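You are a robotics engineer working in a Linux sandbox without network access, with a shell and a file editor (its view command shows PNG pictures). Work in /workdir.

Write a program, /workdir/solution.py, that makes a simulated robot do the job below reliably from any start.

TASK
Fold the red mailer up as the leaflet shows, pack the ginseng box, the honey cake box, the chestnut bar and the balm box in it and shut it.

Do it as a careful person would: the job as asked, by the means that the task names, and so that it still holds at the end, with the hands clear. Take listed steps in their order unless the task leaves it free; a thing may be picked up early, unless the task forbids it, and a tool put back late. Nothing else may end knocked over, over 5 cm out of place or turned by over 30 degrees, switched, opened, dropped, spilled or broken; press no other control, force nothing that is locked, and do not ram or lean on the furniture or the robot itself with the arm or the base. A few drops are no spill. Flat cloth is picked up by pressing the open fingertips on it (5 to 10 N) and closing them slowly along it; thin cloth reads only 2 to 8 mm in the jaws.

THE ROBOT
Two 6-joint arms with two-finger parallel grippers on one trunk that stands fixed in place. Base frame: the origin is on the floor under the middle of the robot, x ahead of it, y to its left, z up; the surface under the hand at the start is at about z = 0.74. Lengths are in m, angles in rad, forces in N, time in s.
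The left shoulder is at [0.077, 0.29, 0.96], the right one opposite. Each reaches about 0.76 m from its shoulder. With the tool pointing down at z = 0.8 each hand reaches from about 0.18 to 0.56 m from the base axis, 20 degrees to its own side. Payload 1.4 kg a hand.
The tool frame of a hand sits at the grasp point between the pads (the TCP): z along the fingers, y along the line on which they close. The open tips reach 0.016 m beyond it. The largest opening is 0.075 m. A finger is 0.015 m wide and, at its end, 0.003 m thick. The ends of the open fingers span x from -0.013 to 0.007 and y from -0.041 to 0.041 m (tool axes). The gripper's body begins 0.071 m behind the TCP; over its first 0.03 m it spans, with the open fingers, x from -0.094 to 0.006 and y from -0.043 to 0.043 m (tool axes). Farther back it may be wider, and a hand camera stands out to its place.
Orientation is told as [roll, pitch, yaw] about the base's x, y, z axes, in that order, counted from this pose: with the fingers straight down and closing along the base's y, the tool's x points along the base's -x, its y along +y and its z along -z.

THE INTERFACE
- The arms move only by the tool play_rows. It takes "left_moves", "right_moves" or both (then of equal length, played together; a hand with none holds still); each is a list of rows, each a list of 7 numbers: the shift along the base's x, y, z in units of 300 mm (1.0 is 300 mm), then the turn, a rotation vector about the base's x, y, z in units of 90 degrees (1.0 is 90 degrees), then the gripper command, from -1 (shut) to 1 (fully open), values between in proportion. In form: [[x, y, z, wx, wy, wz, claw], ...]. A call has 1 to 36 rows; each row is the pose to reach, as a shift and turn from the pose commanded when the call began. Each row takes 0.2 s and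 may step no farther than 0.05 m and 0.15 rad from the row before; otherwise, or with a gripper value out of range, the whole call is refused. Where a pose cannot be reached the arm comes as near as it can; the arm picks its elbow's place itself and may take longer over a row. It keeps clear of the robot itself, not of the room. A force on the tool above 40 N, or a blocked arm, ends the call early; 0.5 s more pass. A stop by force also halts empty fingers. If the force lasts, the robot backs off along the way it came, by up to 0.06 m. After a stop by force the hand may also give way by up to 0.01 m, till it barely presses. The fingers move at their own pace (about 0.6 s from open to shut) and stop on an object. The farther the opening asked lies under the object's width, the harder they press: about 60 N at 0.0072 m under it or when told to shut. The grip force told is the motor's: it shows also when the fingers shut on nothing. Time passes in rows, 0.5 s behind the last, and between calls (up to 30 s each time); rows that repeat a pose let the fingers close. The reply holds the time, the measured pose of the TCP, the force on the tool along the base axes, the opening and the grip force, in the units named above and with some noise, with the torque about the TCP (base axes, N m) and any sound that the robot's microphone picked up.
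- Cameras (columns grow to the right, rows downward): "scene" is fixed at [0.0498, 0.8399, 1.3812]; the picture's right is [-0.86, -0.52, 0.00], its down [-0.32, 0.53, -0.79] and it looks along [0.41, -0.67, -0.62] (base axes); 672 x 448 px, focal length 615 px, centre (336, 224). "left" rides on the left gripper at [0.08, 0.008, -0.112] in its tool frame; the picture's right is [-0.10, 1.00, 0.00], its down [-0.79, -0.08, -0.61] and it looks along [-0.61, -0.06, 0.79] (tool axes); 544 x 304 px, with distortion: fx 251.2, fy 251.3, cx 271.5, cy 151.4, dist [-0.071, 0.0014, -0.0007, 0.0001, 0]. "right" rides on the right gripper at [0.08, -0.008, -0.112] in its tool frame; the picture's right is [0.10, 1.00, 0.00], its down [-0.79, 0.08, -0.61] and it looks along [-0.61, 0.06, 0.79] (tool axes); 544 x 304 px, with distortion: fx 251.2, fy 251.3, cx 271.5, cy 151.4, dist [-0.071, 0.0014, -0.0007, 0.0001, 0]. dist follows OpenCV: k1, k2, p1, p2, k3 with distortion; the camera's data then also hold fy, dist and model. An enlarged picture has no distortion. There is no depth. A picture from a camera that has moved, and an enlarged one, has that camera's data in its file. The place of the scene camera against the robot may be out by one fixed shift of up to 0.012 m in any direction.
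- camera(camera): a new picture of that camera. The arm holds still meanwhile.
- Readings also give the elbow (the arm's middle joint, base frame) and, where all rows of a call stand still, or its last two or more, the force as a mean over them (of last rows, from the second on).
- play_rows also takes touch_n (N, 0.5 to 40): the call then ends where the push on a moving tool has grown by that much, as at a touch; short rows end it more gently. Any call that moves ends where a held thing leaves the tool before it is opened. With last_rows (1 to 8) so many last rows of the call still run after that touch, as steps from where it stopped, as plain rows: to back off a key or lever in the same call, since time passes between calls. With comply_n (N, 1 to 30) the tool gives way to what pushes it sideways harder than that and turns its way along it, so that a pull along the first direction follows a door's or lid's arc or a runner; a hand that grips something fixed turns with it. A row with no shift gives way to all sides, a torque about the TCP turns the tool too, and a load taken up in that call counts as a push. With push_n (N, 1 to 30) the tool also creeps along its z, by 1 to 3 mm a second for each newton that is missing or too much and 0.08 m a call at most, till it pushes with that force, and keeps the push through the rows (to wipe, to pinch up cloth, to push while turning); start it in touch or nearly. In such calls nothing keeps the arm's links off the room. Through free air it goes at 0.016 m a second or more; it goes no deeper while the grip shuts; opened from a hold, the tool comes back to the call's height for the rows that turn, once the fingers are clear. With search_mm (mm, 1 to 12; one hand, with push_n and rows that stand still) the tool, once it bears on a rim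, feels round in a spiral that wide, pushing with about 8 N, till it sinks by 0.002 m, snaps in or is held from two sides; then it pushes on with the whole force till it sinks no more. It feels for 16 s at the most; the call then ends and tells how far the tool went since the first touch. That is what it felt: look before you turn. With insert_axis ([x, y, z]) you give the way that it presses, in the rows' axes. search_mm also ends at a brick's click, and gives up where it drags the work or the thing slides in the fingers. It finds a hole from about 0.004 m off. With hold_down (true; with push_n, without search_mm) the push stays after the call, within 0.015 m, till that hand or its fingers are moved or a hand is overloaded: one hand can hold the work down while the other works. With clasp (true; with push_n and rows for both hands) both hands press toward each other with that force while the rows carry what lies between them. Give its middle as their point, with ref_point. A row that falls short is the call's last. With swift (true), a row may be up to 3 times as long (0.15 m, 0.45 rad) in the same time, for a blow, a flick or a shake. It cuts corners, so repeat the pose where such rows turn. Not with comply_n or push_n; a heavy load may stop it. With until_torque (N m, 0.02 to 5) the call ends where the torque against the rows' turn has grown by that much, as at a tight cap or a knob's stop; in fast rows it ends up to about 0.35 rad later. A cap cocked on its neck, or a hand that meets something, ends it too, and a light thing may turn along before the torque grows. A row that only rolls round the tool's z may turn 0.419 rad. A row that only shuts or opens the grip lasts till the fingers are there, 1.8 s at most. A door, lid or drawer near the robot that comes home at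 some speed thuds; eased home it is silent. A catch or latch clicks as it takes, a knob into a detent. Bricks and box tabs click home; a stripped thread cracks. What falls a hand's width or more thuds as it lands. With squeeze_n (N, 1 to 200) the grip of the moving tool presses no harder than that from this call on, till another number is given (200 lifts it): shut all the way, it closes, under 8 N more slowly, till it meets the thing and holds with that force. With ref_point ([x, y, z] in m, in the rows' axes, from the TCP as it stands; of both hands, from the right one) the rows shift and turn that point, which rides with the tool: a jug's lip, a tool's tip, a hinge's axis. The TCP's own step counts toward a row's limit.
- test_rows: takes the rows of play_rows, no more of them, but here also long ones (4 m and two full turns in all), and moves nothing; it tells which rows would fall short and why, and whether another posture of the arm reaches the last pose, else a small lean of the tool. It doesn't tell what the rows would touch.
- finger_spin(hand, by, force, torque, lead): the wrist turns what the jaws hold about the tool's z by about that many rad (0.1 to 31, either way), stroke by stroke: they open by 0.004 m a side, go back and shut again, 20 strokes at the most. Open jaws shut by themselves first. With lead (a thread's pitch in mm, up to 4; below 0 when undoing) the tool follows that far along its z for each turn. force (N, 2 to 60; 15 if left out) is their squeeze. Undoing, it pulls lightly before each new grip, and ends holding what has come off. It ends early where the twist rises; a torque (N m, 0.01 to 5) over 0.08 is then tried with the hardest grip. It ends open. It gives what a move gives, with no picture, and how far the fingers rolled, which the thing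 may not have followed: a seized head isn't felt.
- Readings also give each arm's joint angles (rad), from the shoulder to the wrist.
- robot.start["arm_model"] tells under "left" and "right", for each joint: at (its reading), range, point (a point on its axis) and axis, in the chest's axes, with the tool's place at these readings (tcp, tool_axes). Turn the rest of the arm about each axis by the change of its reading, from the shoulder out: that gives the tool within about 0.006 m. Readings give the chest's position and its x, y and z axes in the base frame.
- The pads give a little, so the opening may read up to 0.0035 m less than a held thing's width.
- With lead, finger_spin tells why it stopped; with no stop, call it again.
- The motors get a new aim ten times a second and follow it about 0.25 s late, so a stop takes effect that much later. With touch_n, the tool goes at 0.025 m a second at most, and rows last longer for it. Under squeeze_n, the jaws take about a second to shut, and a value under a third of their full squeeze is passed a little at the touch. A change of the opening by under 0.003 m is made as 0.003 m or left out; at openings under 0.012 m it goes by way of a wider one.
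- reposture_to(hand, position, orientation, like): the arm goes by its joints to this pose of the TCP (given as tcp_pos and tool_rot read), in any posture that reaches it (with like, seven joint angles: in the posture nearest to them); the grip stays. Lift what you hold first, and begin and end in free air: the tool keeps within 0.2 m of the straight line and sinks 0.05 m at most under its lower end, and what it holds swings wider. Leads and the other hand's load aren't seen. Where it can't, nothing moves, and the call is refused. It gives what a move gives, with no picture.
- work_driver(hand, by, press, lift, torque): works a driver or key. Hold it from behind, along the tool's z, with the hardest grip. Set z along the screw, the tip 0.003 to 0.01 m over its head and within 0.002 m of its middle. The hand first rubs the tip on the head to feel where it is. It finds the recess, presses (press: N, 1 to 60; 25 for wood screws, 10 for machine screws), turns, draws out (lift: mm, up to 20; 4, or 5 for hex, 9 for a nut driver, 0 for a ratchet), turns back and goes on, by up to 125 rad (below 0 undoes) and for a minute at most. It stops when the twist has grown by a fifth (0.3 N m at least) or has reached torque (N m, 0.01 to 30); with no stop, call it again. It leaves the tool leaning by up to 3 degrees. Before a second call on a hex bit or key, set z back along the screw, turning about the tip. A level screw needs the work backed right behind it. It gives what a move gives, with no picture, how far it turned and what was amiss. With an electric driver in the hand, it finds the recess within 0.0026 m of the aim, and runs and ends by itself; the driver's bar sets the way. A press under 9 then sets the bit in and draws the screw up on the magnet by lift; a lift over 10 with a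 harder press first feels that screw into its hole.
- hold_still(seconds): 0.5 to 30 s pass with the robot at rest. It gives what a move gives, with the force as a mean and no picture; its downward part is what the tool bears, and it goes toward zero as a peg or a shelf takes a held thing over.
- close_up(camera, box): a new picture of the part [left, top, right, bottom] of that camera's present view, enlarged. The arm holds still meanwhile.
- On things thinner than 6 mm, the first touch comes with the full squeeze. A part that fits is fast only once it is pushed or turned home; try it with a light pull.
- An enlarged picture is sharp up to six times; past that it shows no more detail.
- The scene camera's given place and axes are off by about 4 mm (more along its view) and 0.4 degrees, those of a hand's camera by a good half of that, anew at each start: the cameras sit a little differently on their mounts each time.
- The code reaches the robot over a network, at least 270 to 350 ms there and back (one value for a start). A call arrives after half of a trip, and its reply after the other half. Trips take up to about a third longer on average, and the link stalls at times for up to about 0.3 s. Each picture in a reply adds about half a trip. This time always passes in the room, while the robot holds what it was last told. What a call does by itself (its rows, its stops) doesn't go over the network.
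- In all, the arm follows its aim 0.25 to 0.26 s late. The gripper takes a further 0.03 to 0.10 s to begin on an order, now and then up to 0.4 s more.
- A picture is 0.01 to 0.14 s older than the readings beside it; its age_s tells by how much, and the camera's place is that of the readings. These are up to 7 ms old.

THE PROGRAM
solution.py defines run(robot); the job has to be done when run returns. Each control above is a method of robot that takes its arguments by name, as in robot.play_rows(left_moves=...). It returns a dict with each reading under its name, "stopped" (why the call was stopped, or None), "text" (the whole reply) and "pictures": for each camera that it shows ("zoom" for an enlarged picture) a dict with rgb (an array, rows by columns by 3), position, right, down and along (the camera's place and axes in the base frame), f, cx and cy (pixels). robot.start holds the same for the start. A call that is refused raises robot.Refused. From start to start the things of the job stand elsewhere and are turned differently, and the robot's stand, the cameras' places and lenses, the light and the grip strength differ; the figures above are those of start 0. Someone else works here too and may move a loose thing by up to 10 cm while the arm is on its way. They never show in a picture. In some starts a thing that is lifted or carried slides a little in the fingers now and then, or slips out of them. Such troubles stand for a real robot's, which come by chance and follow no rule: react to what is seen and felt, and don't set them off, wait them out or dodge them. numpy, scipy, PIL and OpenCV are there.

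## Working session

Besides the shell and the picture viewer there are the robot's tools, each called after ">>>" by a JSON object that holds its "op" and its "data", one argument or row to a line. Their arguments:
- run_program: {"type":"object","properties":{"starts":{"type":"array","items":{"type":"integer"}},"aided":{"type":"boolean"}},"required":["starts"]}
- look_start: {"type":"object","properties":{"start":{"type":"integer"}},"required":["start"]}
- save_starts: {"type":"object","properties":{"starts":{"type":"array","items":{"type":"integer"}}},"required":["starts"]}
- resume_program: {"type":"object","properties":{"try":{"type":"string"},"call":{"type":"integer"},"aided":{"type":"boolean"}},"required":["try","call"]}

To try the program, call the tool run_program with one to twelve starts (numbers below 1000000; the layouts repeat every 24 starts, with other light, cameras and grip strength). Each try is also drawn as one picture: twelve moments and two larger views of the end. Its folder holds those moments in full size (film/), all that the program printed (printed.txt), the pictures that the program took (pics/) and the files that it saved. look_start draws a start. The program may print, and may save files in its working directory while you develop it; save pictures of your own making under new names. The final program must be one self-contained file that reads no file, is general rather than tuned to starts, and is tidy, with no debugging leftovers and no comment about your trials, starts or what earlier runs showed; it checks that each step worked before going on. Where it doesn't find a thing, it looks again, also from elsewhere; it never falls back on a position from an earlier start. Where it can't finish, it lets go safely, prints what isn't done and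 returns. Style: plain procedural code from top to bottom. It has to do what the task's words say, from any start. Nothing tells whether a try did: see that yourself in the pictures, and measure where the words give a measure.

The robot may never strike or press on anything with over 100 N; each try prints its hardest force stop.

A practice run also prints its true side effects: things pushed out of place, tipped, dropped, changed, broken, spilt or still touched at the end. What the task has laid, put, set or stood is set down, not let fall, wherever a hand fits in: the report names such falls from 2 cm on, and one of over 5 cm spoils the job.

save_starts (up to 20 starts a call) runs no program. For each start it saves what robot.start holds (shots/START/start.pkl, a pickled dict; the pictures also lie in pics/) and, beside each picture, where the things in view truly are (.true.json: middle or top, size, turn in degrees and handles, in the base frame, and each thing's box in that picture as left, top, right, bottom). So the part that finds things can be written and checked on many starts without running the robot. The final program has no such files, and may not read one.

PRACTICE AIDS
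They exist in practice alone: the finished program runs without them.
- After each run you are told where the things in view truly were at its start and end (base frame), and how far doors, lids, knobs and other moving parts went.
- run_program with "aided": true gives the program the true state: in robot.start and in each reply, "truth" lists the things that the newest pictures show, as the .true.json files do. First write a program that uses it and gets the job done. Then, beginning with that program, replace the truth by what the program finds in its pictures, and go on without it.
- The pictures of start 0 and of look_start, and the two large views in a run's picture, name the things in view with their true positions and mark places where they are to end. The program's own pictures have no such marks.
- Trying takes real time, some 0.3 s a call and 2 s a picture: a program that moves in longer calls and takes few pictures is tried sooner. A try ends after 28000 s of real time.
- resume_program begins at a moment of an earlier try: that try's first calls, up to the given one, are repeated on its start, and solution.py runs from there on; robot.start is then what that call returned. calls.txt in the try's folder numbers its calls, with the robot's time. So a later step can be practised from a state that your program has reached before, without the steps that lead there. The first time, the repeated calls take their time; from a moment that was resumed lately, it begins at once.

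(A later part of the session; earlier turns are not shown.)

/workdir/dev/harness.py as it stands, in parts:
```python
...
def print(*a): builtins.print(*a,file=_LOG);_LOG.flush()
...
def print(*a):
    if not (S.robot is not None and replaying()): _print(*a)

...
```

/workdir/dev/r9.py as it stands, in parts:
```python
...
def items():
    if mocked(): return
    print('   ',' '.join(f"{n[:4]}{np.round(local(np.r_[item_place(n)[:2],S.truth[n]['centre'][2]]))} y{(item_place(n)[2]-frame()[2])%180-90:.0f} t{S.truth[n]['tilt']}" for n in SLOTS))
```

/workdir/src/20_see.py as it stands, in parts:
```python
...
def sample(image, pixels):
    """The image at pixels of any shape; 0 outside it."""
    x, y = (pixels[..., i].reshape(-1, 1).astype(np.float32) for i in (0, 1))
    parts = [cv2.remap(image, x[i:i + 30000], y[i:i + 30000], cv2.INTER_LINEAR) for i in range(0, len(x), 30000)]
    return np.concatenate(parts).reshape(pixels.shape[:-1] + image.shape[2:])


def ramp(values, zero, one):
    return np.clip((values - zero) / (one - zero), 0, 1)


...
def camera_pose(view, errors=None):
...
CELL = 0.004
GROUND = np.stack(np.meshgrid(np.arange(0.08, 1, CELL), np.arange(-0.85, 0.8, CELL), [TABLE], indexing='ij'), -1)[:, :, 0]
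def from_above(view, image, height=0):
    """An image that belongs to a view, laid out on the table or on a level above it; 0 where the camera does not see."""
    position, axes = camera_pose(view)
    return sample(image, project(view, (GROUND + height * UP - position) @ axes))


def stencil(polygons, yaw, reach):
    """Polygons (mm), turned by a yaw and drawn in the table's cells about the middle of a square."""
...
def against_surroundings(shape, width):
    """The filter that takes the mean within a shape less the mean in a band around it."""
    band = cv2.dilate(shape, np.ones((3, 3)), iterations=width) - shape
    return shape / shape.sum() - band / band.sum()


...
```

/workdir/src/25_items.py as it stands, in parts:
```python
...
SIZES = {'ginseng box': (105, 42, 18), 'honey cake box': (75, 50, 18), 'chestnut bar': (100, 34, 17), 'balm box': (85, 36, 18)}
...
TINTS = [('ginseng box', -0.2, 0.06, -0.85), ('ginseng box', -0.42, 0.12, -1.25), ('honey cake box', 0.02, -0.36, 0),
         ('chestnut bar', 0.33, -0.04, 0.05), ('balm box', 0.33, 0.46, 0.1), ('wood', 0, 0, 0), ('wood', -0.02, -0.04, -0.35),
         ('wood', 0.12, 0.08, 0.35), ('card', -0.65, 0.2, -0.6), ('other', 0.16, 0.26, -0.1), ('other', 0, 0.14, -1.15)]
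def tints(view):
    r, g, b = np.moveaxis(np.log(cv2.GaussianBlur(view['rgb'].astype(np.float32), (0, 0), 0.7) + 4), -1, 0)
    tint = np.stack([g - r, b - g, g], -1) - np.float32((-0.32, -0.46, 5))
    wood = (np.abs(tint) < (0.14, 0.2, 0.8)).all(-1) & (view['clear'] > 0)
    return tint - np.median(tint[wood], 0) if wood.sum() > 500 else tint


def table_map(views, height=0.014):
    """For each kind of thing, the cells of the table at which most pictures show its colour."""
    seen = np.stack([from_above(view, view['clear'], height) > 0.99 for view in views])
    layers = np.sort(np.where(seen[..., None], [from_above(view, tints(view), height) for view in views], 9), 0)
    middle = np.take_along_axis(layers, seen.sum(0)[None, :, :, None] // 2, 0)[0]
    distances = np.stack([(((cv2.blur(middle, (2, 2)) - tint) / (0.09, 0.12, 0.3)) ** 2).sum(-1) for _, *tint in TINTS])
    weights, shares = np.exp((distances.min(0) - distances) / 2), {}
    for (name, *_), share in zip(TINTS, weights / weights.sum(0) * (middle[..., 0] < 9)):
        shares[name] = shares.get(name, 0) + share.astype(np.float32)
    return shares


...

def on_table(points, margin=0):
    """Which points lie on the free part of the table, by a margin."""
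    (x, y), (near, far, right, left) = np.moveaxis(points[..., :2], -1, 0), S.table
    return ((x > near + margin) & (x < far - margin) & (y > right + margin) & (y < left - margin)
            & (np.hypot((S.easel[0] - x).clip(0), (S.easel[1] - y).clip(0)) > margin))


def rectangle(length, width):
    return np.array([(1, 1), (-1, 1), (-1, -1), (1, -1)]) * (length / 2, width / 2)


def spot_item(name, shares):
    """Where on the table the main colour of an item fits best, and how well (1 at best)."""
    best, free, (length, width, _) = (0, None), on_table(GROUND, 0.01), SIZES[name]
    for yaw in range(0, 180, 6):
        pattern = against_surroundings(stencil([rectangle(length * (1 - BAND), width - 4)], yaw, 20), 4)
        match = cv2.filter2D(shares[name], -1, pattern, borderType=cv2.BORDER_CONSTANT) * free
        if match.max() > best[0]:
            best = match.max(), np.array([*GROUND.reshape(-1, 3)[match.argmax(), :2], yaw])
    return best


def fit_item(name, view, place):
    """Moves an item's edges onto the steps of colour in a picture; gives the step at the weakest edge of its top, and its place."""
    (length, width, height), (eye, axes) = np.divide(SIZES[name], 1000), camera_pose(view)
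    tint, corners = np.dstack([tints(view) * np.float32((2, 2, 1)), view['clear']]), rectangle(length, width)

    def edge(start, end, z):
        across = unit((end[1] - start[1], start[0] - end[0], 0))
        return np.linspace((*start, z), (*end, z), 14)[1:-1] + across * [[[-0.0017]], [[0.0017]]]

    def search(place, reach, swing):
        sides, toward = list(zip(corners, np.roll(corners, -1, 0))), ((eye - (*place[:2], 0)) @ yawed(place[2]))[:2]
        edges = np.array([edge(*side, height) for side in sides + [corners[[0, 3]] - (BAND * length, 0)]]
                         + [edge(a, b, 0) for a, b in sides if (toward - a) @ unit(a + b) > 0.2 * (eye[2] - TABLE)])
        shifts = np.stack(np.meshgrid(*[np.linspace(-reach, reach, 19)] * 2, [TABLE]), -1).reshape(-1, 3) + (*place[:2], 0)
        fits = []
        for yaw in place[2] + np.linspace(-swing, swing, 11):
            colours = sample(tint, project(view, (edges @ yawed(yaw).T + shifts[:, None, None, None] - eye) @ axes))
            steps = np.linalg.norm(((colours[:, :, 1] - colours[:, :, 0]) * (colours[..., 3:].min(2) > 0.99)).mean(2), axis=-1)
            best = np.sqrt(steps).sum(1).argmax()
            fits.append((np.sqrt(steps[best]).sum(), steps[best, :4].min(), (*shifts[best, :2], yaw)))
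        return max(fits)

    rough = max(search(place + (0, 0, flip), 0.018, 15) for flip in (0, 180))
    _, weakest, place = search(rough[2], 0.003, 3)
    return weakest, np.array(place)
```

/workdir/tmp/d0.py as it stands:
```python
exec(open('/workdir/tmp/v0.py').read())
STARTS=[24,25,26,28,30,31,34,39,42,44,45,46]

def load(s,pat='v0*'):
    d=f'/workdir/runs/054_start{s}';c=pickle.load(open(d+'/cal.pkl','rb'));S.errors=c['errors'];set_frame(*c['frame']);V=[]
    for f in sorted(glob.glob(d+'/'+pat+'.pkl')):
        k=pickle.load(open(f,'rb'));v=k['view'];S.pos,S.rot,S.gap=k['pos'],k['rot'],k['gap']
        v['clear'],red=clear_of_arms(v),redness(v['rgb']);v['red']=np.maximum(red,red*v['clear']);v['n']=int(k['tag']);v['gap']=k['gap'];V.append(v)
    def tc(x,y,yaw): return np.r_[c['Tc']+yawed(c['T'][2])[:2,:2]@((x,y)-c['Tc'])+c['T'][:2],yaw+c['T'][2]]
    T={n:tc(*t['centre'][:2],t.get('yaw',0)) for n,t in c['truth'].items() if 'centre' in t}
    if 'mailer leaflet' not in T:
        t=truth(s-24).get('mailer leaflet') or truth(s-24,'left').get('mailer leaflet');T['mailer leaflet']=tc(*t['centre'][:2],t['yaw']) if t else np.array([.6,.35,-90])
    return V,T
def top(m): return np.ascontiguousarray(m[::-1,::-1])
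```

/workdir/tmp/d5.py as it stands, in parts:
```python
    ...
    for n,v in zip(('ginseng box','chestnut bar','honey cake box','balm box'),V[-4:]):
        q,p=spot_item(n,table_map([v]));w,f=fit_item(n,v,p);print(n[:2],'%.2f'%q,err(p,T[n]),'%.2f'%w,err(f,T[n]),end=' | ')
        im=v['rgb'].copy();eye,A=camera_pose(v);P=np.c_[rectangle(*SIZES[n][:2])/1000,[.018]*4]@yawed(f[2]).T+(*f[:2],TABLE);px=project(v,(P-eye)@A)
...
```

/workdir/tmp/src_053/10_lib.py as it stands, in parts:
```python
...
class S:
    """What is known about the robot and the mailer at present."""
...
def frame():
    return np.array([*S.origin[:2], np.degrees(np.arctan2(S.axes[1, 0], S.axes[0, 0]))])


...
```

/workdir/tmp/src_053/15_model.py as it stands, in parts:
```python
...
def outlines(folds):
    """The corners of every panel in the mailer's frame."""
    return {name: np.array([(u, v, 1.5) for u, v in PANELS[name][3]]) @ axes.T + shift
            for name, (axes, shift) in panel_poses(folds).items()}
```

```bash
cd /workdir && python3 - <<'E'
p='src/25_items.py';s=open(p).read()
a=s.index("def table_map");b=s.index("def on_table")
s=s[:a]+'''def table_map(views, height=0.015):
    """For each kind of thing and each cell of the table, the share of the pictures that show its colour there."""
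    shares, count = {name: 0 for name, *_ in TINTS}, 0
    for view in views:
        tint, seen = from_above(view, cv2.blur(tints(view), (3, 3)), height), from_above(view, view['clear'], height) ** 4
        distances = np.stack([(((tint - np.float32(colour)) / np.float32((0.09, 0.12, 0.3))) ** 2).sum(-1) for _, *colour in TINTS])
        weights = np.exp((distances.min(0) - distances) / 2)
        for (name, *_), weight in zip(TINTS, weights / weights.sum(0)):
            shares[name] += weight * seen
        count += seen
    return {name: share / (count + 0.05 * len(views)) for name, share in shares.items()}


def best_run(values, length):
    """The slice of a row, of a length in m, that has the greatest sum."""
    cells = round(length / CELL)
    start = np.convolve(values, np.ones(cells), 'valid').argmax()
    return slice(start, start + cells)


def find_table(views):
    """Finds the table's edges and the corner of the easel that stands at its far left."""
    shares, xs, ys = table_map(views, 0), GROUND[:, 0, 0], GROUND[0, :, 1]
    wood = shares['wood'] + shares['card'] / 2 - shares['other'] - shares['ginseng box'] - shares['balm box']
    deep = best_run(wood[:, np.abs(ys + 0.2) < 0.22].mean(1), 0.568)
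    wide = best_run(wood[deep.start + 5:deep.start + 70].mean(0), 1.148)
    beyond = 0.5 - (shares['wood'] + shares['card'] * 0.7 + shares['chestnut bar'])[deep, wide]
    sums = beyond[::-1, ::-1].cumsum(0).cumsum(1)[::-1, ::-1]
    row, column = np.unravel_index(sums.argmax(), sums.shape)
    S.table = xs[deep][0], xs[deep][-1], ys[wide][0], ys[wide][-1]
    S.easel = xs[deep][row], ys[wide][column]


'''+s[b:]
a=s.index("def spot_item");b=s.index("def fit_item")
s=s[:a]+'''def covered(points, margin=0):
    """Which points of the table lie under the mailer or within a margin (m) of it."""
    drawn = cv2.dilate(stencil(outlines(S.folds).values(), frame()[2], 130), np.ones((3, 3)), iterations=round(margin / CELL))
    return sample(drawn, (points - S.origin)[..., 1::-1] / CELL + 130) > 0.5


def spot_item(name, shares):
    """Where on the table an item's shape and colour fit best, and how well (1 at best)."""
    best, free = (0, None), on_table(GROUND, 0.01) & ~covered(GROUND, 0.008)
    own, either = shares[name] * free, sum(shares[other] for other in SIZES) * free
    for yaw in range(0, 180, 6):
        pattern = against_surroundings(stencil([rectangle(*np.subtract(SIZES[name][:2], 4))], yaw, 20), 3)
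        match = np.sqrt(np.prod([cv2.filter2D(image, -1, pattern).clip(0) for image in (own, either)], 0))
        if match.max() > best[0]:
            best = match.max(), np.array([*GROUND.reshape(-1, 3)[match.argmax(), :2], yaw])
    return best


'''+s[b:]
open(p,'w').write(s)
E
sed -i 's/w,f=fit_item(n,v,p)/w,f=fit_item(n,v,spot_item(n,sh)[1])/' tmp/d5.py; python3 tmp/d5.py
```

```text
24 table [ 176.  740. -494.  650.] edge err -28 easel err [-17.  16.] 7.6s gi 0.27 [-1.  3.  2.] ch 0.52 [-1.  0. -2.] ho 0.36 [ 2. -6.  4.] ba 0.61 [-2. -2. -2.] 
      close gi 0.41 [-15.   6.   8.] 0.07 [-1.  3. -0.] | ch 0.81 [-1.  0. -2.] 0.13 [-5. -0. -1.] | ho 0.72 [ 5. -3.  4.] 0.49 [-1. -4. -0.] | ba 0.81 [-3.  2. -2.] 0.04 [-4.  1. -1.] | 
25 table [ 224.  788. -494.  650.] edge err -10 easel err [-13.  11.] 6.5s gi 0.32 [ 1. 12. -3.] ch 0.58 [-0. -0.  0.] ho 0.35 [-13.  -8. -80.] ba 0.47 [-2.  4.  0.] 
      close gi 0.63 [ 3.  4. -3.] 0.67 [0. 1. 0.] | ch 0.84 [-2.  3.  0.] 0.65 [-3.  1. -0.] | ho 0.36 [-7. -2.  4.] 0.02 [-1. -3. 89.] | ba 0.86 [-8.  4.  0.] 0.67 [-5.  4.  0.] | 
26 table [ 180.  744. -542.  602.] edge err 0 easel err [-14.   8.] 6.2s gi 0.37 [ 7. -1. -6.] ch 0.66 [-2.  1.  2.] ho 0.49 [ 3. -1. -3.] ba 0.60 [ 3. -3. -0.] 
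      close gi 0.55 [ 6. -6. -6.] 0.42 [-2. -3.  0.] | ch 0.85 [-2.  1.  2.] 0.72 [-1.  1. -0.] | ho 0.80 [ 7. -2.  3.] 0.50 [ 1. -2.  0.] | ba 0.85 [ 7. -2. -0.] 0.54 [ 3. -1. -0.] | 
28 table [ 280.  844. -490.  654.] edge err 1 easel err [  11. -276.] 6.7s gi 0.29 [ 6.  4. -1.] ch 0.47 [-1. -0.  2.] ho 0.50 [-4. -2.  1.] ba 0.54 [-1. -3.  6.] 
      close gi 0.55 [ 4.  0. -1.] 0.38 [-0. -2. -1.] | ch 0.70 [-1. -0.  2.] 0.44 [ 1. -1. -0.] | ho 0.76 [-6. -6.  1.] 0.33 [-7. -2.  0.] | ba 0.82 [-1. -7.  0.] 0.57 [-0. -6. -0.] | 
30 table [ 324.  888. -650.  494.] edge err -15 easel err [178. -62.] 6.0s gi 0.38 [10.  0. -2.] ch 0.57 [0. 2. 2.] ho 0.34 [ 16.   3. -73.] ba 0.64 [-2.  1. -0.] 
      close gi 0.63 [-1.  1. -2.] 0.50 [-5.  2. -1.] | ch 0.82 [-5.  4. -4.] 0.55 [-2.  4. -0.] | ho 0.24 [11. -0.  5.] 0.01 [11. -6. 89.] | ba 0.82 [-7. -0. -0.] 0.53 [-6. -2. -0.] | 
31 table [ 232.  796. -450.  694.] edge err 16 easel err [-8. 12.] 6.0s gi 0.29 [16.  5.  0.] ch 0.56 [ 0.  2. -1.] ho 0.42 [-1. -2. -2.] ba 0.48 [6. 3. 3.] 
      close gi 0.61 [16.  1.  0.] 0.44 [ 1. -1. -0.] | ch 0.69 [ 6.  2. -1.] 0.36 [1. 1. 0.] | ho 0.71 [-1. -2. -2.] 0.44 [-3.  1. -0.] | ba 0.86 [ 2.  3. -3.] 0.50 [ 3.  1. -0.] | 
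34 table [ 180.  744. -590.  554.] edge err -57 easel err [-8. 11.] 5.7s gi 0.28 [17.  8.  2.] ch 0.62 [ 5. -0. -0.] ho 0.44 [ 1. -0. -1.] ba 0.52 [-3. -0. -0.] 
      close gi 0.58 [12.  4.  2.] 0.45 [-1.  1. -0.] | ch 0.84 [ 8. -3. -0.] 0.42 [ 5. -2. -0.] | ho 0.71 [-3. -2. -1.] 0.15 [-5. -3.  1.] | ba 0.86 [-3. -0. -0.] 0.59 [-5.  1.  0.] | 
39 table [ 228.  792. -594.  550.] edge err -9 easel err [-14.   9.] 5.5s gi 0.33 [ 13.   7. -10.] ch 0.64 [ 2.  2. -2.] ho 0.53 [-1. -3. -0.] ba 0.71 [ 0. -1. -1.] 
      close gi 0.53 [ 6. 11.  2.] 0.70 [ 4.  1. -1.] | ch 0.83 [ 2.  2. -2.] 0.59 [3. 0. 0.] | ho 0.75 [-0. -7. -0.] 0.45 [-5. -7. -1.] | ba 0.85 [ 3. -3. -1.] 0.74 [ 3. -2.  0.] | 
42 table [ 176.  740. -642.  502.] edge err -1 easel err [-24.  16.] 5.0s gi 0.35 [ 5. -4. -4.] ch 0.68 [3. 2. 1.] ho 0.43 [ 3. -3.  2.] ba 0.68 [ 1. -3. -0.] 
      close gi 0.59 [ 5. -4. -4.] 0.49 [ 0. -1.  1.] | ch 0.83 [6. 5. 1.] 0.46 [3. 4. 1.] | ho 0.41 [ 16. -15.  44.] 0.29 [-1. -2.  1.] | ba 0.89 [ 1. -3. -0.] 0.13 [-1. -3.  0.] | 
44 table [ 180.  744. -438.  706.] edge err -18 easel err [-6.  9.] 5.9s gi 0.24 [ 6. 10. -8.] ch 0.61 [-4. -2.  0.] ho 0.41 [ -8.  -8. -82.] ba 0.56 [ 2.  1. -1.] 
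      close gi 0.55 [15.  4. -2.] 0.38 [ 1.  3. -0.] | ch 0.84 [-1.  1.  0.] 0.63 [-2.  0. -0.] | ho 0.79 [-3. -1. -4.] 0.02 [ -7.  11. -89.] | ba 0.85 [ 2.  1. -1.] 0.77 [ 3.  0. -0.] | 
45 table [ 224.  788. -646.  498.] edge err -1 easel err [-12.  12.] 6.1s gi 0.40 [ 15.  17. -19.] ch 0.63 [1. 5. 2.] ho 0.41 [3. 7. 2.] ba 0.68 [ 2.  2. -2.] 
      close gi 0.57 [ 7.  5. -1.] 0.39 [ 1.  4. -1.] | ch 0.87 [1. 5. 2.] 0.62 [ 2.  4. -0.] | ho 0.76 [ 4.  4. -4.] 0.41 [-1.  3. -0.] | ba 0.81 [10.  5.  4.] 0.31 [7. 3. 1.] | 
46 table [ 180.  744. -642.  502.] edge err -33 easel err [-11.  12.] 6.0s gi 0.28 [18.  8. -4.] ch 0.49 [ 1. -1.  2.] ho 0.35 [-2.  9. -3.] ba 0.54 [-1.  4. -2.] 
      close gi 0.58 [ 4. -1.  2.] 0.36 [0. 0. 0.] | ch 0.83 [2. 3. 2.] 0.56 [ 0.  2. -1.] | ho 0.35 [-8. 15. 27.] 0.11 [-1.  2.  0.] | ba 0.86 [ 1.  1. -2.] 0.50 [-0.  1. -0.] | 
```

```bash
cd /workdir && python3 - <<'E'
p='src/25_items.py';s=open(p).read()
s=s.replace('''        tint, seen = from_above(view, cv2.blur(tints(view), (3, 3)), height), from_above(view, view['clear'], height) ** 4
''','''        tint, ray = from_above(view, tints(view), height), (camera_pose(view)[0] - GROUND).astype(np.float32)
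        seen = from_above(view, view['clear'], height) ** 4 * (view['f'] / 1000) ** 2 * ray[..., 2] ** 3 / (ray ** 2).sum(-1) ** 2.5
''').replace("(count + 0.05 * len(views))","(count + 0.02)").replace("the share of the pictures that show its colour there.","the share of the pictures that show its colour there.\n\n    Near and steep views count most.\n    ")
s=s.replace("tint, ray = from_above(view, tints(view), height)","tint, ray = cv2.blur(from_above(view, tints(view), height), (2, 2))")
s=s.replace("cv2.blur(from_above(view, tints(view), height), (2, 2))","cv2.GaussianBlur(from_above(view, tints(view), height), (0, 0), 0.7)")
s=s.replace('''    beyond = 0.5 - (shares['wood'] + shares['card'] * 0.7 + shares['chestnut bar'])[deep, wide]
    sums = beyond[::-1, ::-1].cumsum(0).cumsum(1)[::-1, ::-1]
    row, column = np.unravel_index(sums.argmax(), sums.shape)
    S.table = xs[deep][0], xs[deep][-1], ys[wide][0], ys[wide][-1]
    S.easel = xs[deep][row], ys[wide][column]
''','''    S.table, left_half = (xs[deep][0], xs[deep][-1], ys[wide][0], ys[wide][-1]), slice((wide.start + wide.stop) // 2, wide.stop)
    hidden = 0.5 - (shares['wood'] + shares['chestnut bar'] + covered(GROUND))[deep, left_half].clip(0, 1)
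    sums = hidden[::-1, ::-1].cumsum(0).cumsum(1)[::-1, ::-1]
    row, column = np.unravel_index(sums.argmax(), sums.shape)
    S.easel = xs[deep][row], ys[left_half][column]
''')
s=s.replace("steps[best, :4].min()","np.sort(steps[best, :5])[1]").replace("for flip in (0, 180))","for flip in (0, 90, 180, 270))")
open(p,'w').write(s)
E
sed -i "s/'%.2f'%w,err(f,T\[n\]),end=' | ')/'%.2f'%w,err(f,T[n]),'(%.2f)'%max(fit_item(n,v,T[n]+d)[0] for d in((.03,.02,0),(-.02,.035,0))),end=' | ')/" tmp/d5.py; python3 tmp/d5.py | sed 's/\. / /g;s/\.\]/]/g;s/  */ /g'
```

```text
24 table [ 176 740 -494 650] edge err -28 easel err [-17 8] 5.4s gi 0.36 [17 1 8] ch 0.73 [-5 1 -2] ho 0.51 [ 5 -3 4] ba 0.81 [-2 -2 -2] 
 close gi 0.44 [-15 6 8] 0.32 [-1 3 -0] (0.14) | ch 0.80 [-1 0 -2] 0.44 [-5 -0 -1] (0.07) | ho 0.72 [ 5 -3 4] 0.49 [-1 -4 -0] (0.15) | ba 0.81 [-3 2 -2] 0.80 [-4 1 -1] (0.17) | 
25 table [ 224 788 -494 650] edge err -10 easel err [-13 -1] 5.5s gi 0.46 [ 1 12 -3] ch 0.80 [-0 -0 0] ho 0.35 [-18 -11 -56] ba 0.71 [-5 1 0] 
 close gi 0.71 [ 3 4 -3] 0.79 [0 1 0] (0.50) | ch 0.85 [-5 1 0] 0.65 [-3 1 -0] (0.15) | ho 0.36 [-7 -2 4] 0.21 [-12 8 21] (0.33) | ba 0.84 [-8 4 0] 0.67 [-5 4 0] (0.38) | 
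26 table [ 180 744 -542 602] edge err 0 easel err [-14 8] 4.5s gi 0.49 [ 7 -1 -6] ch 0.81 [-2 1 2] ho 0.64 [ 4 3 -3] ba 0.74 [ 3 -3 -0] 
 close gi 0.62 [ 6 -6 -6] 0.42 [-2 -3 0] (0.21) | ch 0.86 [-2 1 2] 0.72 [-1 1 -0] (0.06) | ho 0.80 [ 7 -2 3] 0.50 [ 1 -2 0] (0.39) | ba 0.84 [ 7 -2 -0] 0.54 [ 3 -1 -0] (0.11) | 
28 table [ 280 844 -490 654] edge err 1 easel err [ 11 -24] 4.8s gi 0.48 [ 9 3 -1] ch 0.60 [-1 -0 2] ho 0.62 [-4 -2 1] ba 0.75 [-5 -3 0] 
 close gi 0.61 [ 4 0 -1] 0.43 [-0 -2 -1] (0.18) | ch 0.69 [-1 -0 2] 0.44 [ 1 -1 -0] (0.04) | ho 0.77 [-4 -2 1] 0.33 [-7 -2 0] (0.12) | ba 0.80 [-1 -7 0] 0.57 [-0 -6 -0] (0.07) | 
30 table [ 324 888 -646 498] edge err -15 easel err [178 -98] 5.2s gi 0.49 [ 1 -2 -2] ch 0.73 [ 0 2 -4] ho 0.30 [221 17 35] ba 0.72 [-2 1 -0] 
 close gi 0.71 [-1 1 -2] 0.62 [-5 2 -1] (0.12) | ch 0.83 [-5 4 -4] 0.55 [-2 4 -0] (0.04) | ho 0.22 [11 -0 5] 0.00 [205 42 -37] (0.26) | ba 0.82 [-7 -0 -0] 0.53 [-6 -2 -0] (0.12) | 
31 table [ 228 792 -446 698] edge err 12 easel err [-12 8] 5.3s gi 0.45 [16 5 0] ch 0.62 [ 3 -1 -1] ho 0.48 [ 2 -6 -2] ba 0.47 [ 2 -1 3] 
 close gi 0.66 [16 1 0] 0.44 [ 1 -1 -0] (0.25) | ch 0.67 [ 6 2 -1] 0.36 [1 1 0] (0.30) | ho 0.75 [-1 -2 -2] 0.44 [-3 1 -0] (0.11) | ba 0.87 [ 2 3 -3] 0.50 [ 3 1 -0] (0.16) | 
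34 table [ 176 740 -586 558] edge err -61 easel err [-4 7] 5.2s gi 0.48 [ 9 9 -10] ch 0.74 [-1 -0 -0] ho 0.56 [ 1 -0 -1] ba 0.80 [-3 -0 -0] 
 close gi 0.66 [12 4 2] 0.52 [-1 1 -0] (0.22) | ch 0.84 [ 2 -3 -0] 0.42 [ 5 -2 -0] (0.07) | ho 0.69 [-3 -2 -1] 0.33 [-5 -3 1] (0.15) | ba 0.86 [-3 -0 -0] 0.59 [-5 1 0] (0.30) | 
39 table [ 228 792 -594 550] edge err -9 easel err [-18 13] 5.6s gi 0.45 [ 6 11 -4] ch 0.78 [ 2 2 -2] ho 0.66 [-1 -3 -0] ba 0.84 [ 0 -1 -1] 
 close gi 0.62 [ 6 11 2] 0.81 [ 4 1 -1] (0.56) | ch 0.84 [ 2 2 -2] 0.59 [3 0 0] (0.12) | ho 0.76 [-0 -7 -0] 0.45 [-5 -7 -1] (0.20) | ba 0.86 [ 0 -1 -1] 0.74 [ 3 -2 0] (0.02) | 
42 table [ 176 740 -638 506] edge err -1 easel err [-24 16] 5.2s gi 0.47 [ 9 -3 -4] ch 0.79 [3 2 1] ho 0.49 [ 7 -3 2] ba 0.82 [ 1 -3 -0] 
 close gi 0.65 [ 5 -4 -4] 0.51 [ 0 -1 1] (0.25) | ch 0.83 [3 2 1] 0.46 [3 4 1] (0.16) | ho 0.41 [ 16 -11 44] 0.29 [-1 -2 1] (0.20) | ba 0.89 [ 1 -3 -0] 0.84 [-1 -3 0] (0.08) | 
44 table [ 176 740 -438 706] edge err -22 easel err [ -6 -15] 5.3s gi 0.43 [ 6 10 -8] ch 0.76 [-7 1 0] ho 0.55 [-1 -4 -4] ba 0.80 [ 2 1 -1] 
 close gi 0.63 [10 7 -8] 0.41 [ 1 3 -0] (0.18) | ch 0.84 [-1 1 0] 0.63 [-2 0 -0] (0.17) | ho 0.80 [-3 -1 -4] 0.36 [-5 -1 -0] (0.15) | ba 0.84 [ 2 1 -1] 0.77 [ 3 0 -0] (0.26) | 
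45 table [ 224 788 -646 498] edge err -1 easel err [-12 -8] 5.1s gi 0.49 [ 15 17 -19] ch 0.84 [1 5 2] ho 0.45 [ 6 12 -10] ba 0.79 [2 2 4] 
 close gi 0.62 [ 7 5 -1] 0.46 [ 1 4 -1] (0.43) | ch 0.87 [1 5 2] 0.62 [ 2 4 -0] (0.18) | ho 0.76 [ 4 4 -4] 0.41 [-1 3 -0] (0.16) | ba 0.80 [10 5 -2] 0.31 [7 3 1] (0.27) | 
46 table [ 180 744 -642 502] edge err -33 easel err [-11 8] 4.9s gi 0.51 [ 9 9 -4] ch 0.82 [ 2 3 -4] ho 0.37 [-3 5 -3] ba 0.82 [ 1 1 -2] 
 close gi 0.65 [3 3 2] 0.37 [-0 0 -1] (0.22) | ch 0.84 [ 2 3 -4] 0.56 [ 0 2 -1] (0.13) | ho 0.36 [-8 15 27] 0.24 [-1 2 0] (0.08) | ba 0.85 [ 1 1 -2] 0.50 [-0 1 -0] (0.08) | 
```

```bash
cd /workdir && python3 - <<'E'
p='src/25_items.py';s=open(p).read()
s=s.replace('''        seen = from_above(view, view['clear'], height) ** 4 * (view['f'] / 1000) ** 2 * ray[..., 2] ** 3 / (ray ** 2).sum(-1) ** 2.5
''','''        plain = view['clear'] * ramp(view['rgb'][..., 1].astype(np.float32), 260, 225)
        seen = from_above(view, plain, height) ** 3 * view['f'] / 250 * ray[..., 2] ** 2 / (ray ** 2).sum(-1) ** 1.5
''').replace("(count + 0.02)","(count + 0.05)").replace("Near and steep views count most.","Near and steep views count most, and glare least.")
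s=s.replace("match = np.sqrt(np.prod([cv2.filter2D(image, -1, pattern).clip(0) for image in (own, either)], 0))","match = cv2.filter2D(own, -1, pattern).clip(0) ** 0.7 * cv2.filter2D(either, -1, pattern).clip(0) ** 0.3")
open(p,'w').write(s)
E
sed -i "s/,'(%.2f)'%max(fit_item(n,v,T\[n\]+d)\[0\] for d in((.03,.02,0),(-.02,.035,0)))//" tmp/d5.py; python3 tmp/d5.py | sed 's/\. / /g;s/\.\]/]/g;s/  */ /g;s/table.*easel//'
```

```text
24  err [-17 12] 5.3s gi 0.37 [17 1 8] ch 0.74 [-1 0 -2] ho 0.50 [ 5 -3 4] ba 0.79 [-2 -2 -2] 
 close gi 0.41 [-11 8 8] 0.32 [-1 3 -0] | ch 0.81 [-1 0 -2] 0.44 [-5 -0 -1] | ho 0.74 [ 5 -3 -2] 0.49 [-1 -4 -0] | ba 0.68 [-3 2 -2] 0.80 [-4 1 -1] | 
25  err [-13 7] 7.4s gi 0.45 [ 1 12 -3] ch 0.81 [-0 -0 0] ho 0.38 [-13 -8 -80] ba 0.71 [-5 1 0] 
 close gi 0.70 [ 7 6 -3] 0.79 [0 1 0] | ch 0.87 [-5 1 0] 0.65 [-3 1 -0] | ho 0.32 [-7 -2 4] 0.35 [-4 -0 1] | ba 0.87 [-8 4 0] 0.67 [-5 4 0] | 
26  err [-14 8] 6.9s gi 0.50 [ 7 -1 -6] ch 0.82 [-2 1 2] ho 0.63 [ 4 3 -3] ba 0.74 [ 3 -3 -0] 
 close gi 0.63 [11 -7 -6] 0.42 [-2 -3 0] | ch 0.87 [-2 1 2] 0.72 [-1 1 -0] | ho 0.83 [ 7 -2 3] 0.50 [ 1 -2 0] | ba 0.84 [ 7 -2 -0] 0.54 [ 3 -1 -0] | 
28  err [ 11 -20] 6.2s gi 0.47 [13 1 -7] ch 0.62 [-1 -0 2] ho 0.64 [-0 -4 1] ba 0.73 [-5 -3 0] 
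 close gi 0.62 [17 -0 -7] 0.43 [-0 -2 -1] | ch 0.70 [-1 -0 2] 0.44 [ 1 -1 -0] | ho 0.80 [-4 -2 1] 0.33 [-7 -2 0] | ba 0.82 [-1 -7 0] 0.57 [-0 -6 -0] | 
30  err [178 -70] 4.5s gi 0.49 [10 0 -2] ch 0.75 [0 2 2] ho 0.42 [ 4 6 11] ba 0.77 [-2 1 -0] 
 close gi 0.71 [-1 1 -2] 0.62 [-5 2 -1] | ch 0.85 [-5 4 -4] 0.55 [-2 4 -0] | ho 0.15 [11 -0 5] 0.31 [-1 -3 0] | ba 0.85 [-7 -0 -0] 0.53 [-6 -2 -0] | 
31  err [-12 8] 5.2s gi 0.46 [16 5 0] ch 0.71 [ 0 2 -1] ho 0.50 [-1 -2 -2] ba 0.52 [2 3 3] 
 close gi 0.69 [16 1 0] 0.44 [ 1 -1 -0] | ch 0.66 [ 6 2 -1] 0.36 [1 1 0] | ho 0.76 [-1 -2 -2] 0.44 [-3 1 -0] | ba 0.81 [ 2 3 -3] 0.50 [ 3 1 -0] | 
34  err [-4 11] 4.2s gi 0.48 [17 8 2] ch 0.78 [-1 -0 -0] ho 0.58 [ 1 -0 -1] ba 0.78 [-3 -0 -0] 
 close gi 0.69 [12 4 2] 0.52 [-1 1 -0] | ch 0.85 [ 2 -3 -0] 0.42 [ 5 -2 -0] | ho 0.71 [-3 -2 -1] 0.33 [-5 -3 1] | ba 0.88 [-3 -0 -0] 0.59 [-5 1 0] | 
39  err [-14 13] 4.1s gi 0.46 [ 9 9 -10] ch 0.80 [ 2 2 -2] ho 0.68 [-1 -3 -0] ba 0.85 [ 0 -1 -1] 
 close gi 0.61 [9 9 2] 0.81 [ 4 1 -1] | ch 0.86 [ 2 2 -2] 0.59 [3 0 0] | ho 0.81 [-0 -7 -0] 0.45 [-5 -7 -1] | ba 0.88 [ 0 -1 -1] 0.74 [ 3 -2 0] | 
42  err [-24 16] 4.1s gi 0.46 [ 9 -3 -4] ch 0.79 [3 2 1] ho 0.52 [ 3 -3 2] ba 0.81 [ 1 -3 -0] 
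 close gi 0.66 [ 9 -3 -4] 0.51 [ 0 -1 1] | ch 0.85 [3 2 1] 0.46 [3 4 1] | ho 0.41 [ 16 -11 44] 0.29 [-1 -2 1] | ba 0.90 [ 1 -3 -0] 0.84 [-1 -3 0] | 
44  err [-6 -7] 4.6s gi 0.40 [10 11 -8] ch 0.77 [-1 1 0] ho 0.54 [-1 -4 -4] ba 0.80 [ 2 1 -1] 
 close gi 0.66 [14 8 -2] 0.41 [ 1 3 -0] | ch 0.85 [-1 1 0] 0.63 [-2 0 -0] | ho 0.81 [-3 -1 -4] 0.36 [-5 -1 -0] | ba 0.86 [ 2 1 -1] 0.77 [ 3 0 -0] | 
45  err [-12 4] 4.5s gi 0.50 [ 15 17 -13] ch 0.85 [1 5 2] ho 0.46 [ 6 12 -10] ba 0.83 [2 2 4] 
 close gi 0.63 [11 5 -1] 0.47 [1 3 1] | ch 0.89 [1 5 2] 0.62 [ 2 4 -0] | ho 0.79 [ 4 4 -4] 0.41 [-1 3 -0] | ba 0.84 [10 5 -2] 0.31 [7 3 1] | 
46  err [-11 8] 5.0s gi 0.48 [ 9 9 -4] ch 0.82 [ 2 3 -4] ho 0.39 [ 2 8 15] ba 0.82 [ 1 1 -2] 
 close gi 0.66 [ 6 4 -4] 0.37 [-0 0 -1] | ch 0.85 [ 2 3 -4] 0.56 [ 0 2 -1] | ho 0.35 [-5 14 27] 0.24 [-1 2 0] | ba 0.86 [ 1 1 -2] 0.50 [-0 1 -0] | 
```

```bash
cd /workdir
cat > tmp/j.py <<'E'
import glob,pickle,numpy as np
for f in sorted(glob.glob('/workdir/runs/*/rec.pkl')):
    F=open(f,'rb');last={};i=0;out=[]
    try:
        while 1:
            n,r=pickle.load(F)
            for t in r.get('truth',[]):
                if t['name'] in('ginseng box','honey cake box','chestnut bar','balm box','red mailer') and 'centre' in t:
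                    p=np.array(t['centre'][:2])
                    if t['name'] in last and np.linalg.norm(p-last[t['name']][0])>.02 and (t['name']!='red mailer' or i<40): out.append((t['name'][:5],last[t['name']][1],i,round(r['t']),np.round((p-last[t['name']][0])*1e3).tolist()))
                    last[t['name']]=p,i
            i+=1
    except EOFError: pass
    if out: print(f.split('/')[3],out[:3])
E
python3 tmp/j.py | cut -c1-220; tail -5 runs/054_start25/printed.txt; head -c 600 runs/054_start25/calls.txt
```

```text
029_start13 [('red m', 30, 31, 56, [22.0, -4.0])]
030_start13 [('red m', 32, 33, 58, [-20.0, 8.0]), ('red m', 38, 39, 69, [20.0, 4.0])]
030_start9 [('red m', 14, 15, 25, [22.0, 11.0]), ('red m', 25, 26, 43, [26.0, -13.0])]
031_start14 [('red m', 3, 4, 10, [23.0, -8.0])]
036_start13 [('red m', 14, 15, 38, [21.0, -2.0]), ('red m', 15, 16, 41, [-20.0, 3.0])]
036_start9 [('red m', 14, 15, 38, [20.0, -4.0]), ('red m', 15, 16, 41, [-21.0, 5.0])]
037_start13 [('red m', 14, 15, 38, [21.0, -3.0]), ('red m', 15, 16, 40, [-20.0, 3.0])]
037_start9 [('red m', 14, 15, 38, [20.0, -4.0]), ('red m', 19, 20, 49, [-21.0, 2.0])]
038_start13 [('red m', 16, 17, 40, [21.0, -3.0])]
038_start9 [('red m', 17, 18, 42, [21.0, -4.0]), ('red m', 22, 23, 52, [-22.0, 4.0])]
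039_start13 [('red m', 16, 17, 41, [55.0, -7.0]), ('red m', 18, 19, 54, [-34.0, 4.0]), ('red m', 21, 22, 60, [-20.0, 8.0])]
039_start9 [('red m', 17, 18, 42, [54.0, -12.0]), ('red m', 19, 20, 55, [-32.0, 7.0]), ('red m', 22, 23, 61, [-33.0, 7.0])]
040_start9 [('red m', 14, 15, 38, [21.0, -2.0]), ('red m', 15, 16, 41, [-20.0, 3.0]), ('ginse', 56, 57, 172, [-60.0, -90.0])]
041_start9 [('red m', 17, 18, 42, [54.0, -12.0]), ('red m', 19, 20, 55, [-32.0, 7.0]), ('red m', 22, 23, 61, [-33.0, 7.0])]
042_start9 [('red m', 17, 18, 42, [54.0, -12.0]), ('red m', 19, 20, 55, [-32.0, 7.0]), ('red m', 22, 23, 61, [-33.0, 7.0])]
043_start9 [('red m', 17, 18, 42, [54.0, -12.0]), ('red m', 19, 20, 55, [-32.0, 7.0]), ('red m', 22, 23, 61, [-33.0, 7.0])]
045_start13 [('red m', 38, 39, 79, [55.0, -6.0])]
045_start37 [('red m', 38, 39, 78, [56.0, -6.0])]
046_start37 [('red m', 38, 39, 76, [55.0, -7.0])]
046_start9 [('red m', 38, 39, 77, [54.0, -11.0]), ('ginse', 174, 175, 405, [2.0, -45.0])]
048_start9 [('red m', 38, 39, 77, [54.0, -11.0]), ('ginse', 174, 175, 405, [2.0, -45.0])]
049_start9 [('red m', 38, 39, 77, [54.0, -11.0]), ('ginse', 174, 175, 405, [2.0, -45.0])]
050_start9 [('red m', 38, 39, 77, [54.0, -11.0]), ('ginse', 174, 175, 405, [2.0, -45.0]), ('honey', 278, 279, 617, [-100.0, -298.0])]
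1 1.5 s play_rows
2 1.9 s camera
3 2.4 s camera
4 4.6 s play_rows
5 5.0 s camera
6 5.4 s camera
7 8.9 s play_rows
8 9.2 s camera
9 9.7 s camera
10 10.2 s camera
11 13.8 s play_rows
12 14.1 s camera
13 14.6 s camera
14 15.1 s camera
15 19.4 s play_rows
16 19.8 s camera
17 20.3 s camera
18 22.4 s play_rows
19 22.8 s camera
20 23.3 s camera
21 27.2 s play_rows
22 27.5 s camera
23 28.0 s camera
24 30.2 s play_rows
25 30.6 s camera
26 31.1 s camera
27 35.5 s play_rows
28 35.9 s camera
29 36.4 s camera
30 39.6 s play_rows
31 40.0 s camera
32 40.5 s camera
33 54.6 s play_rows
34 57.1 s play_rows
35 5
```

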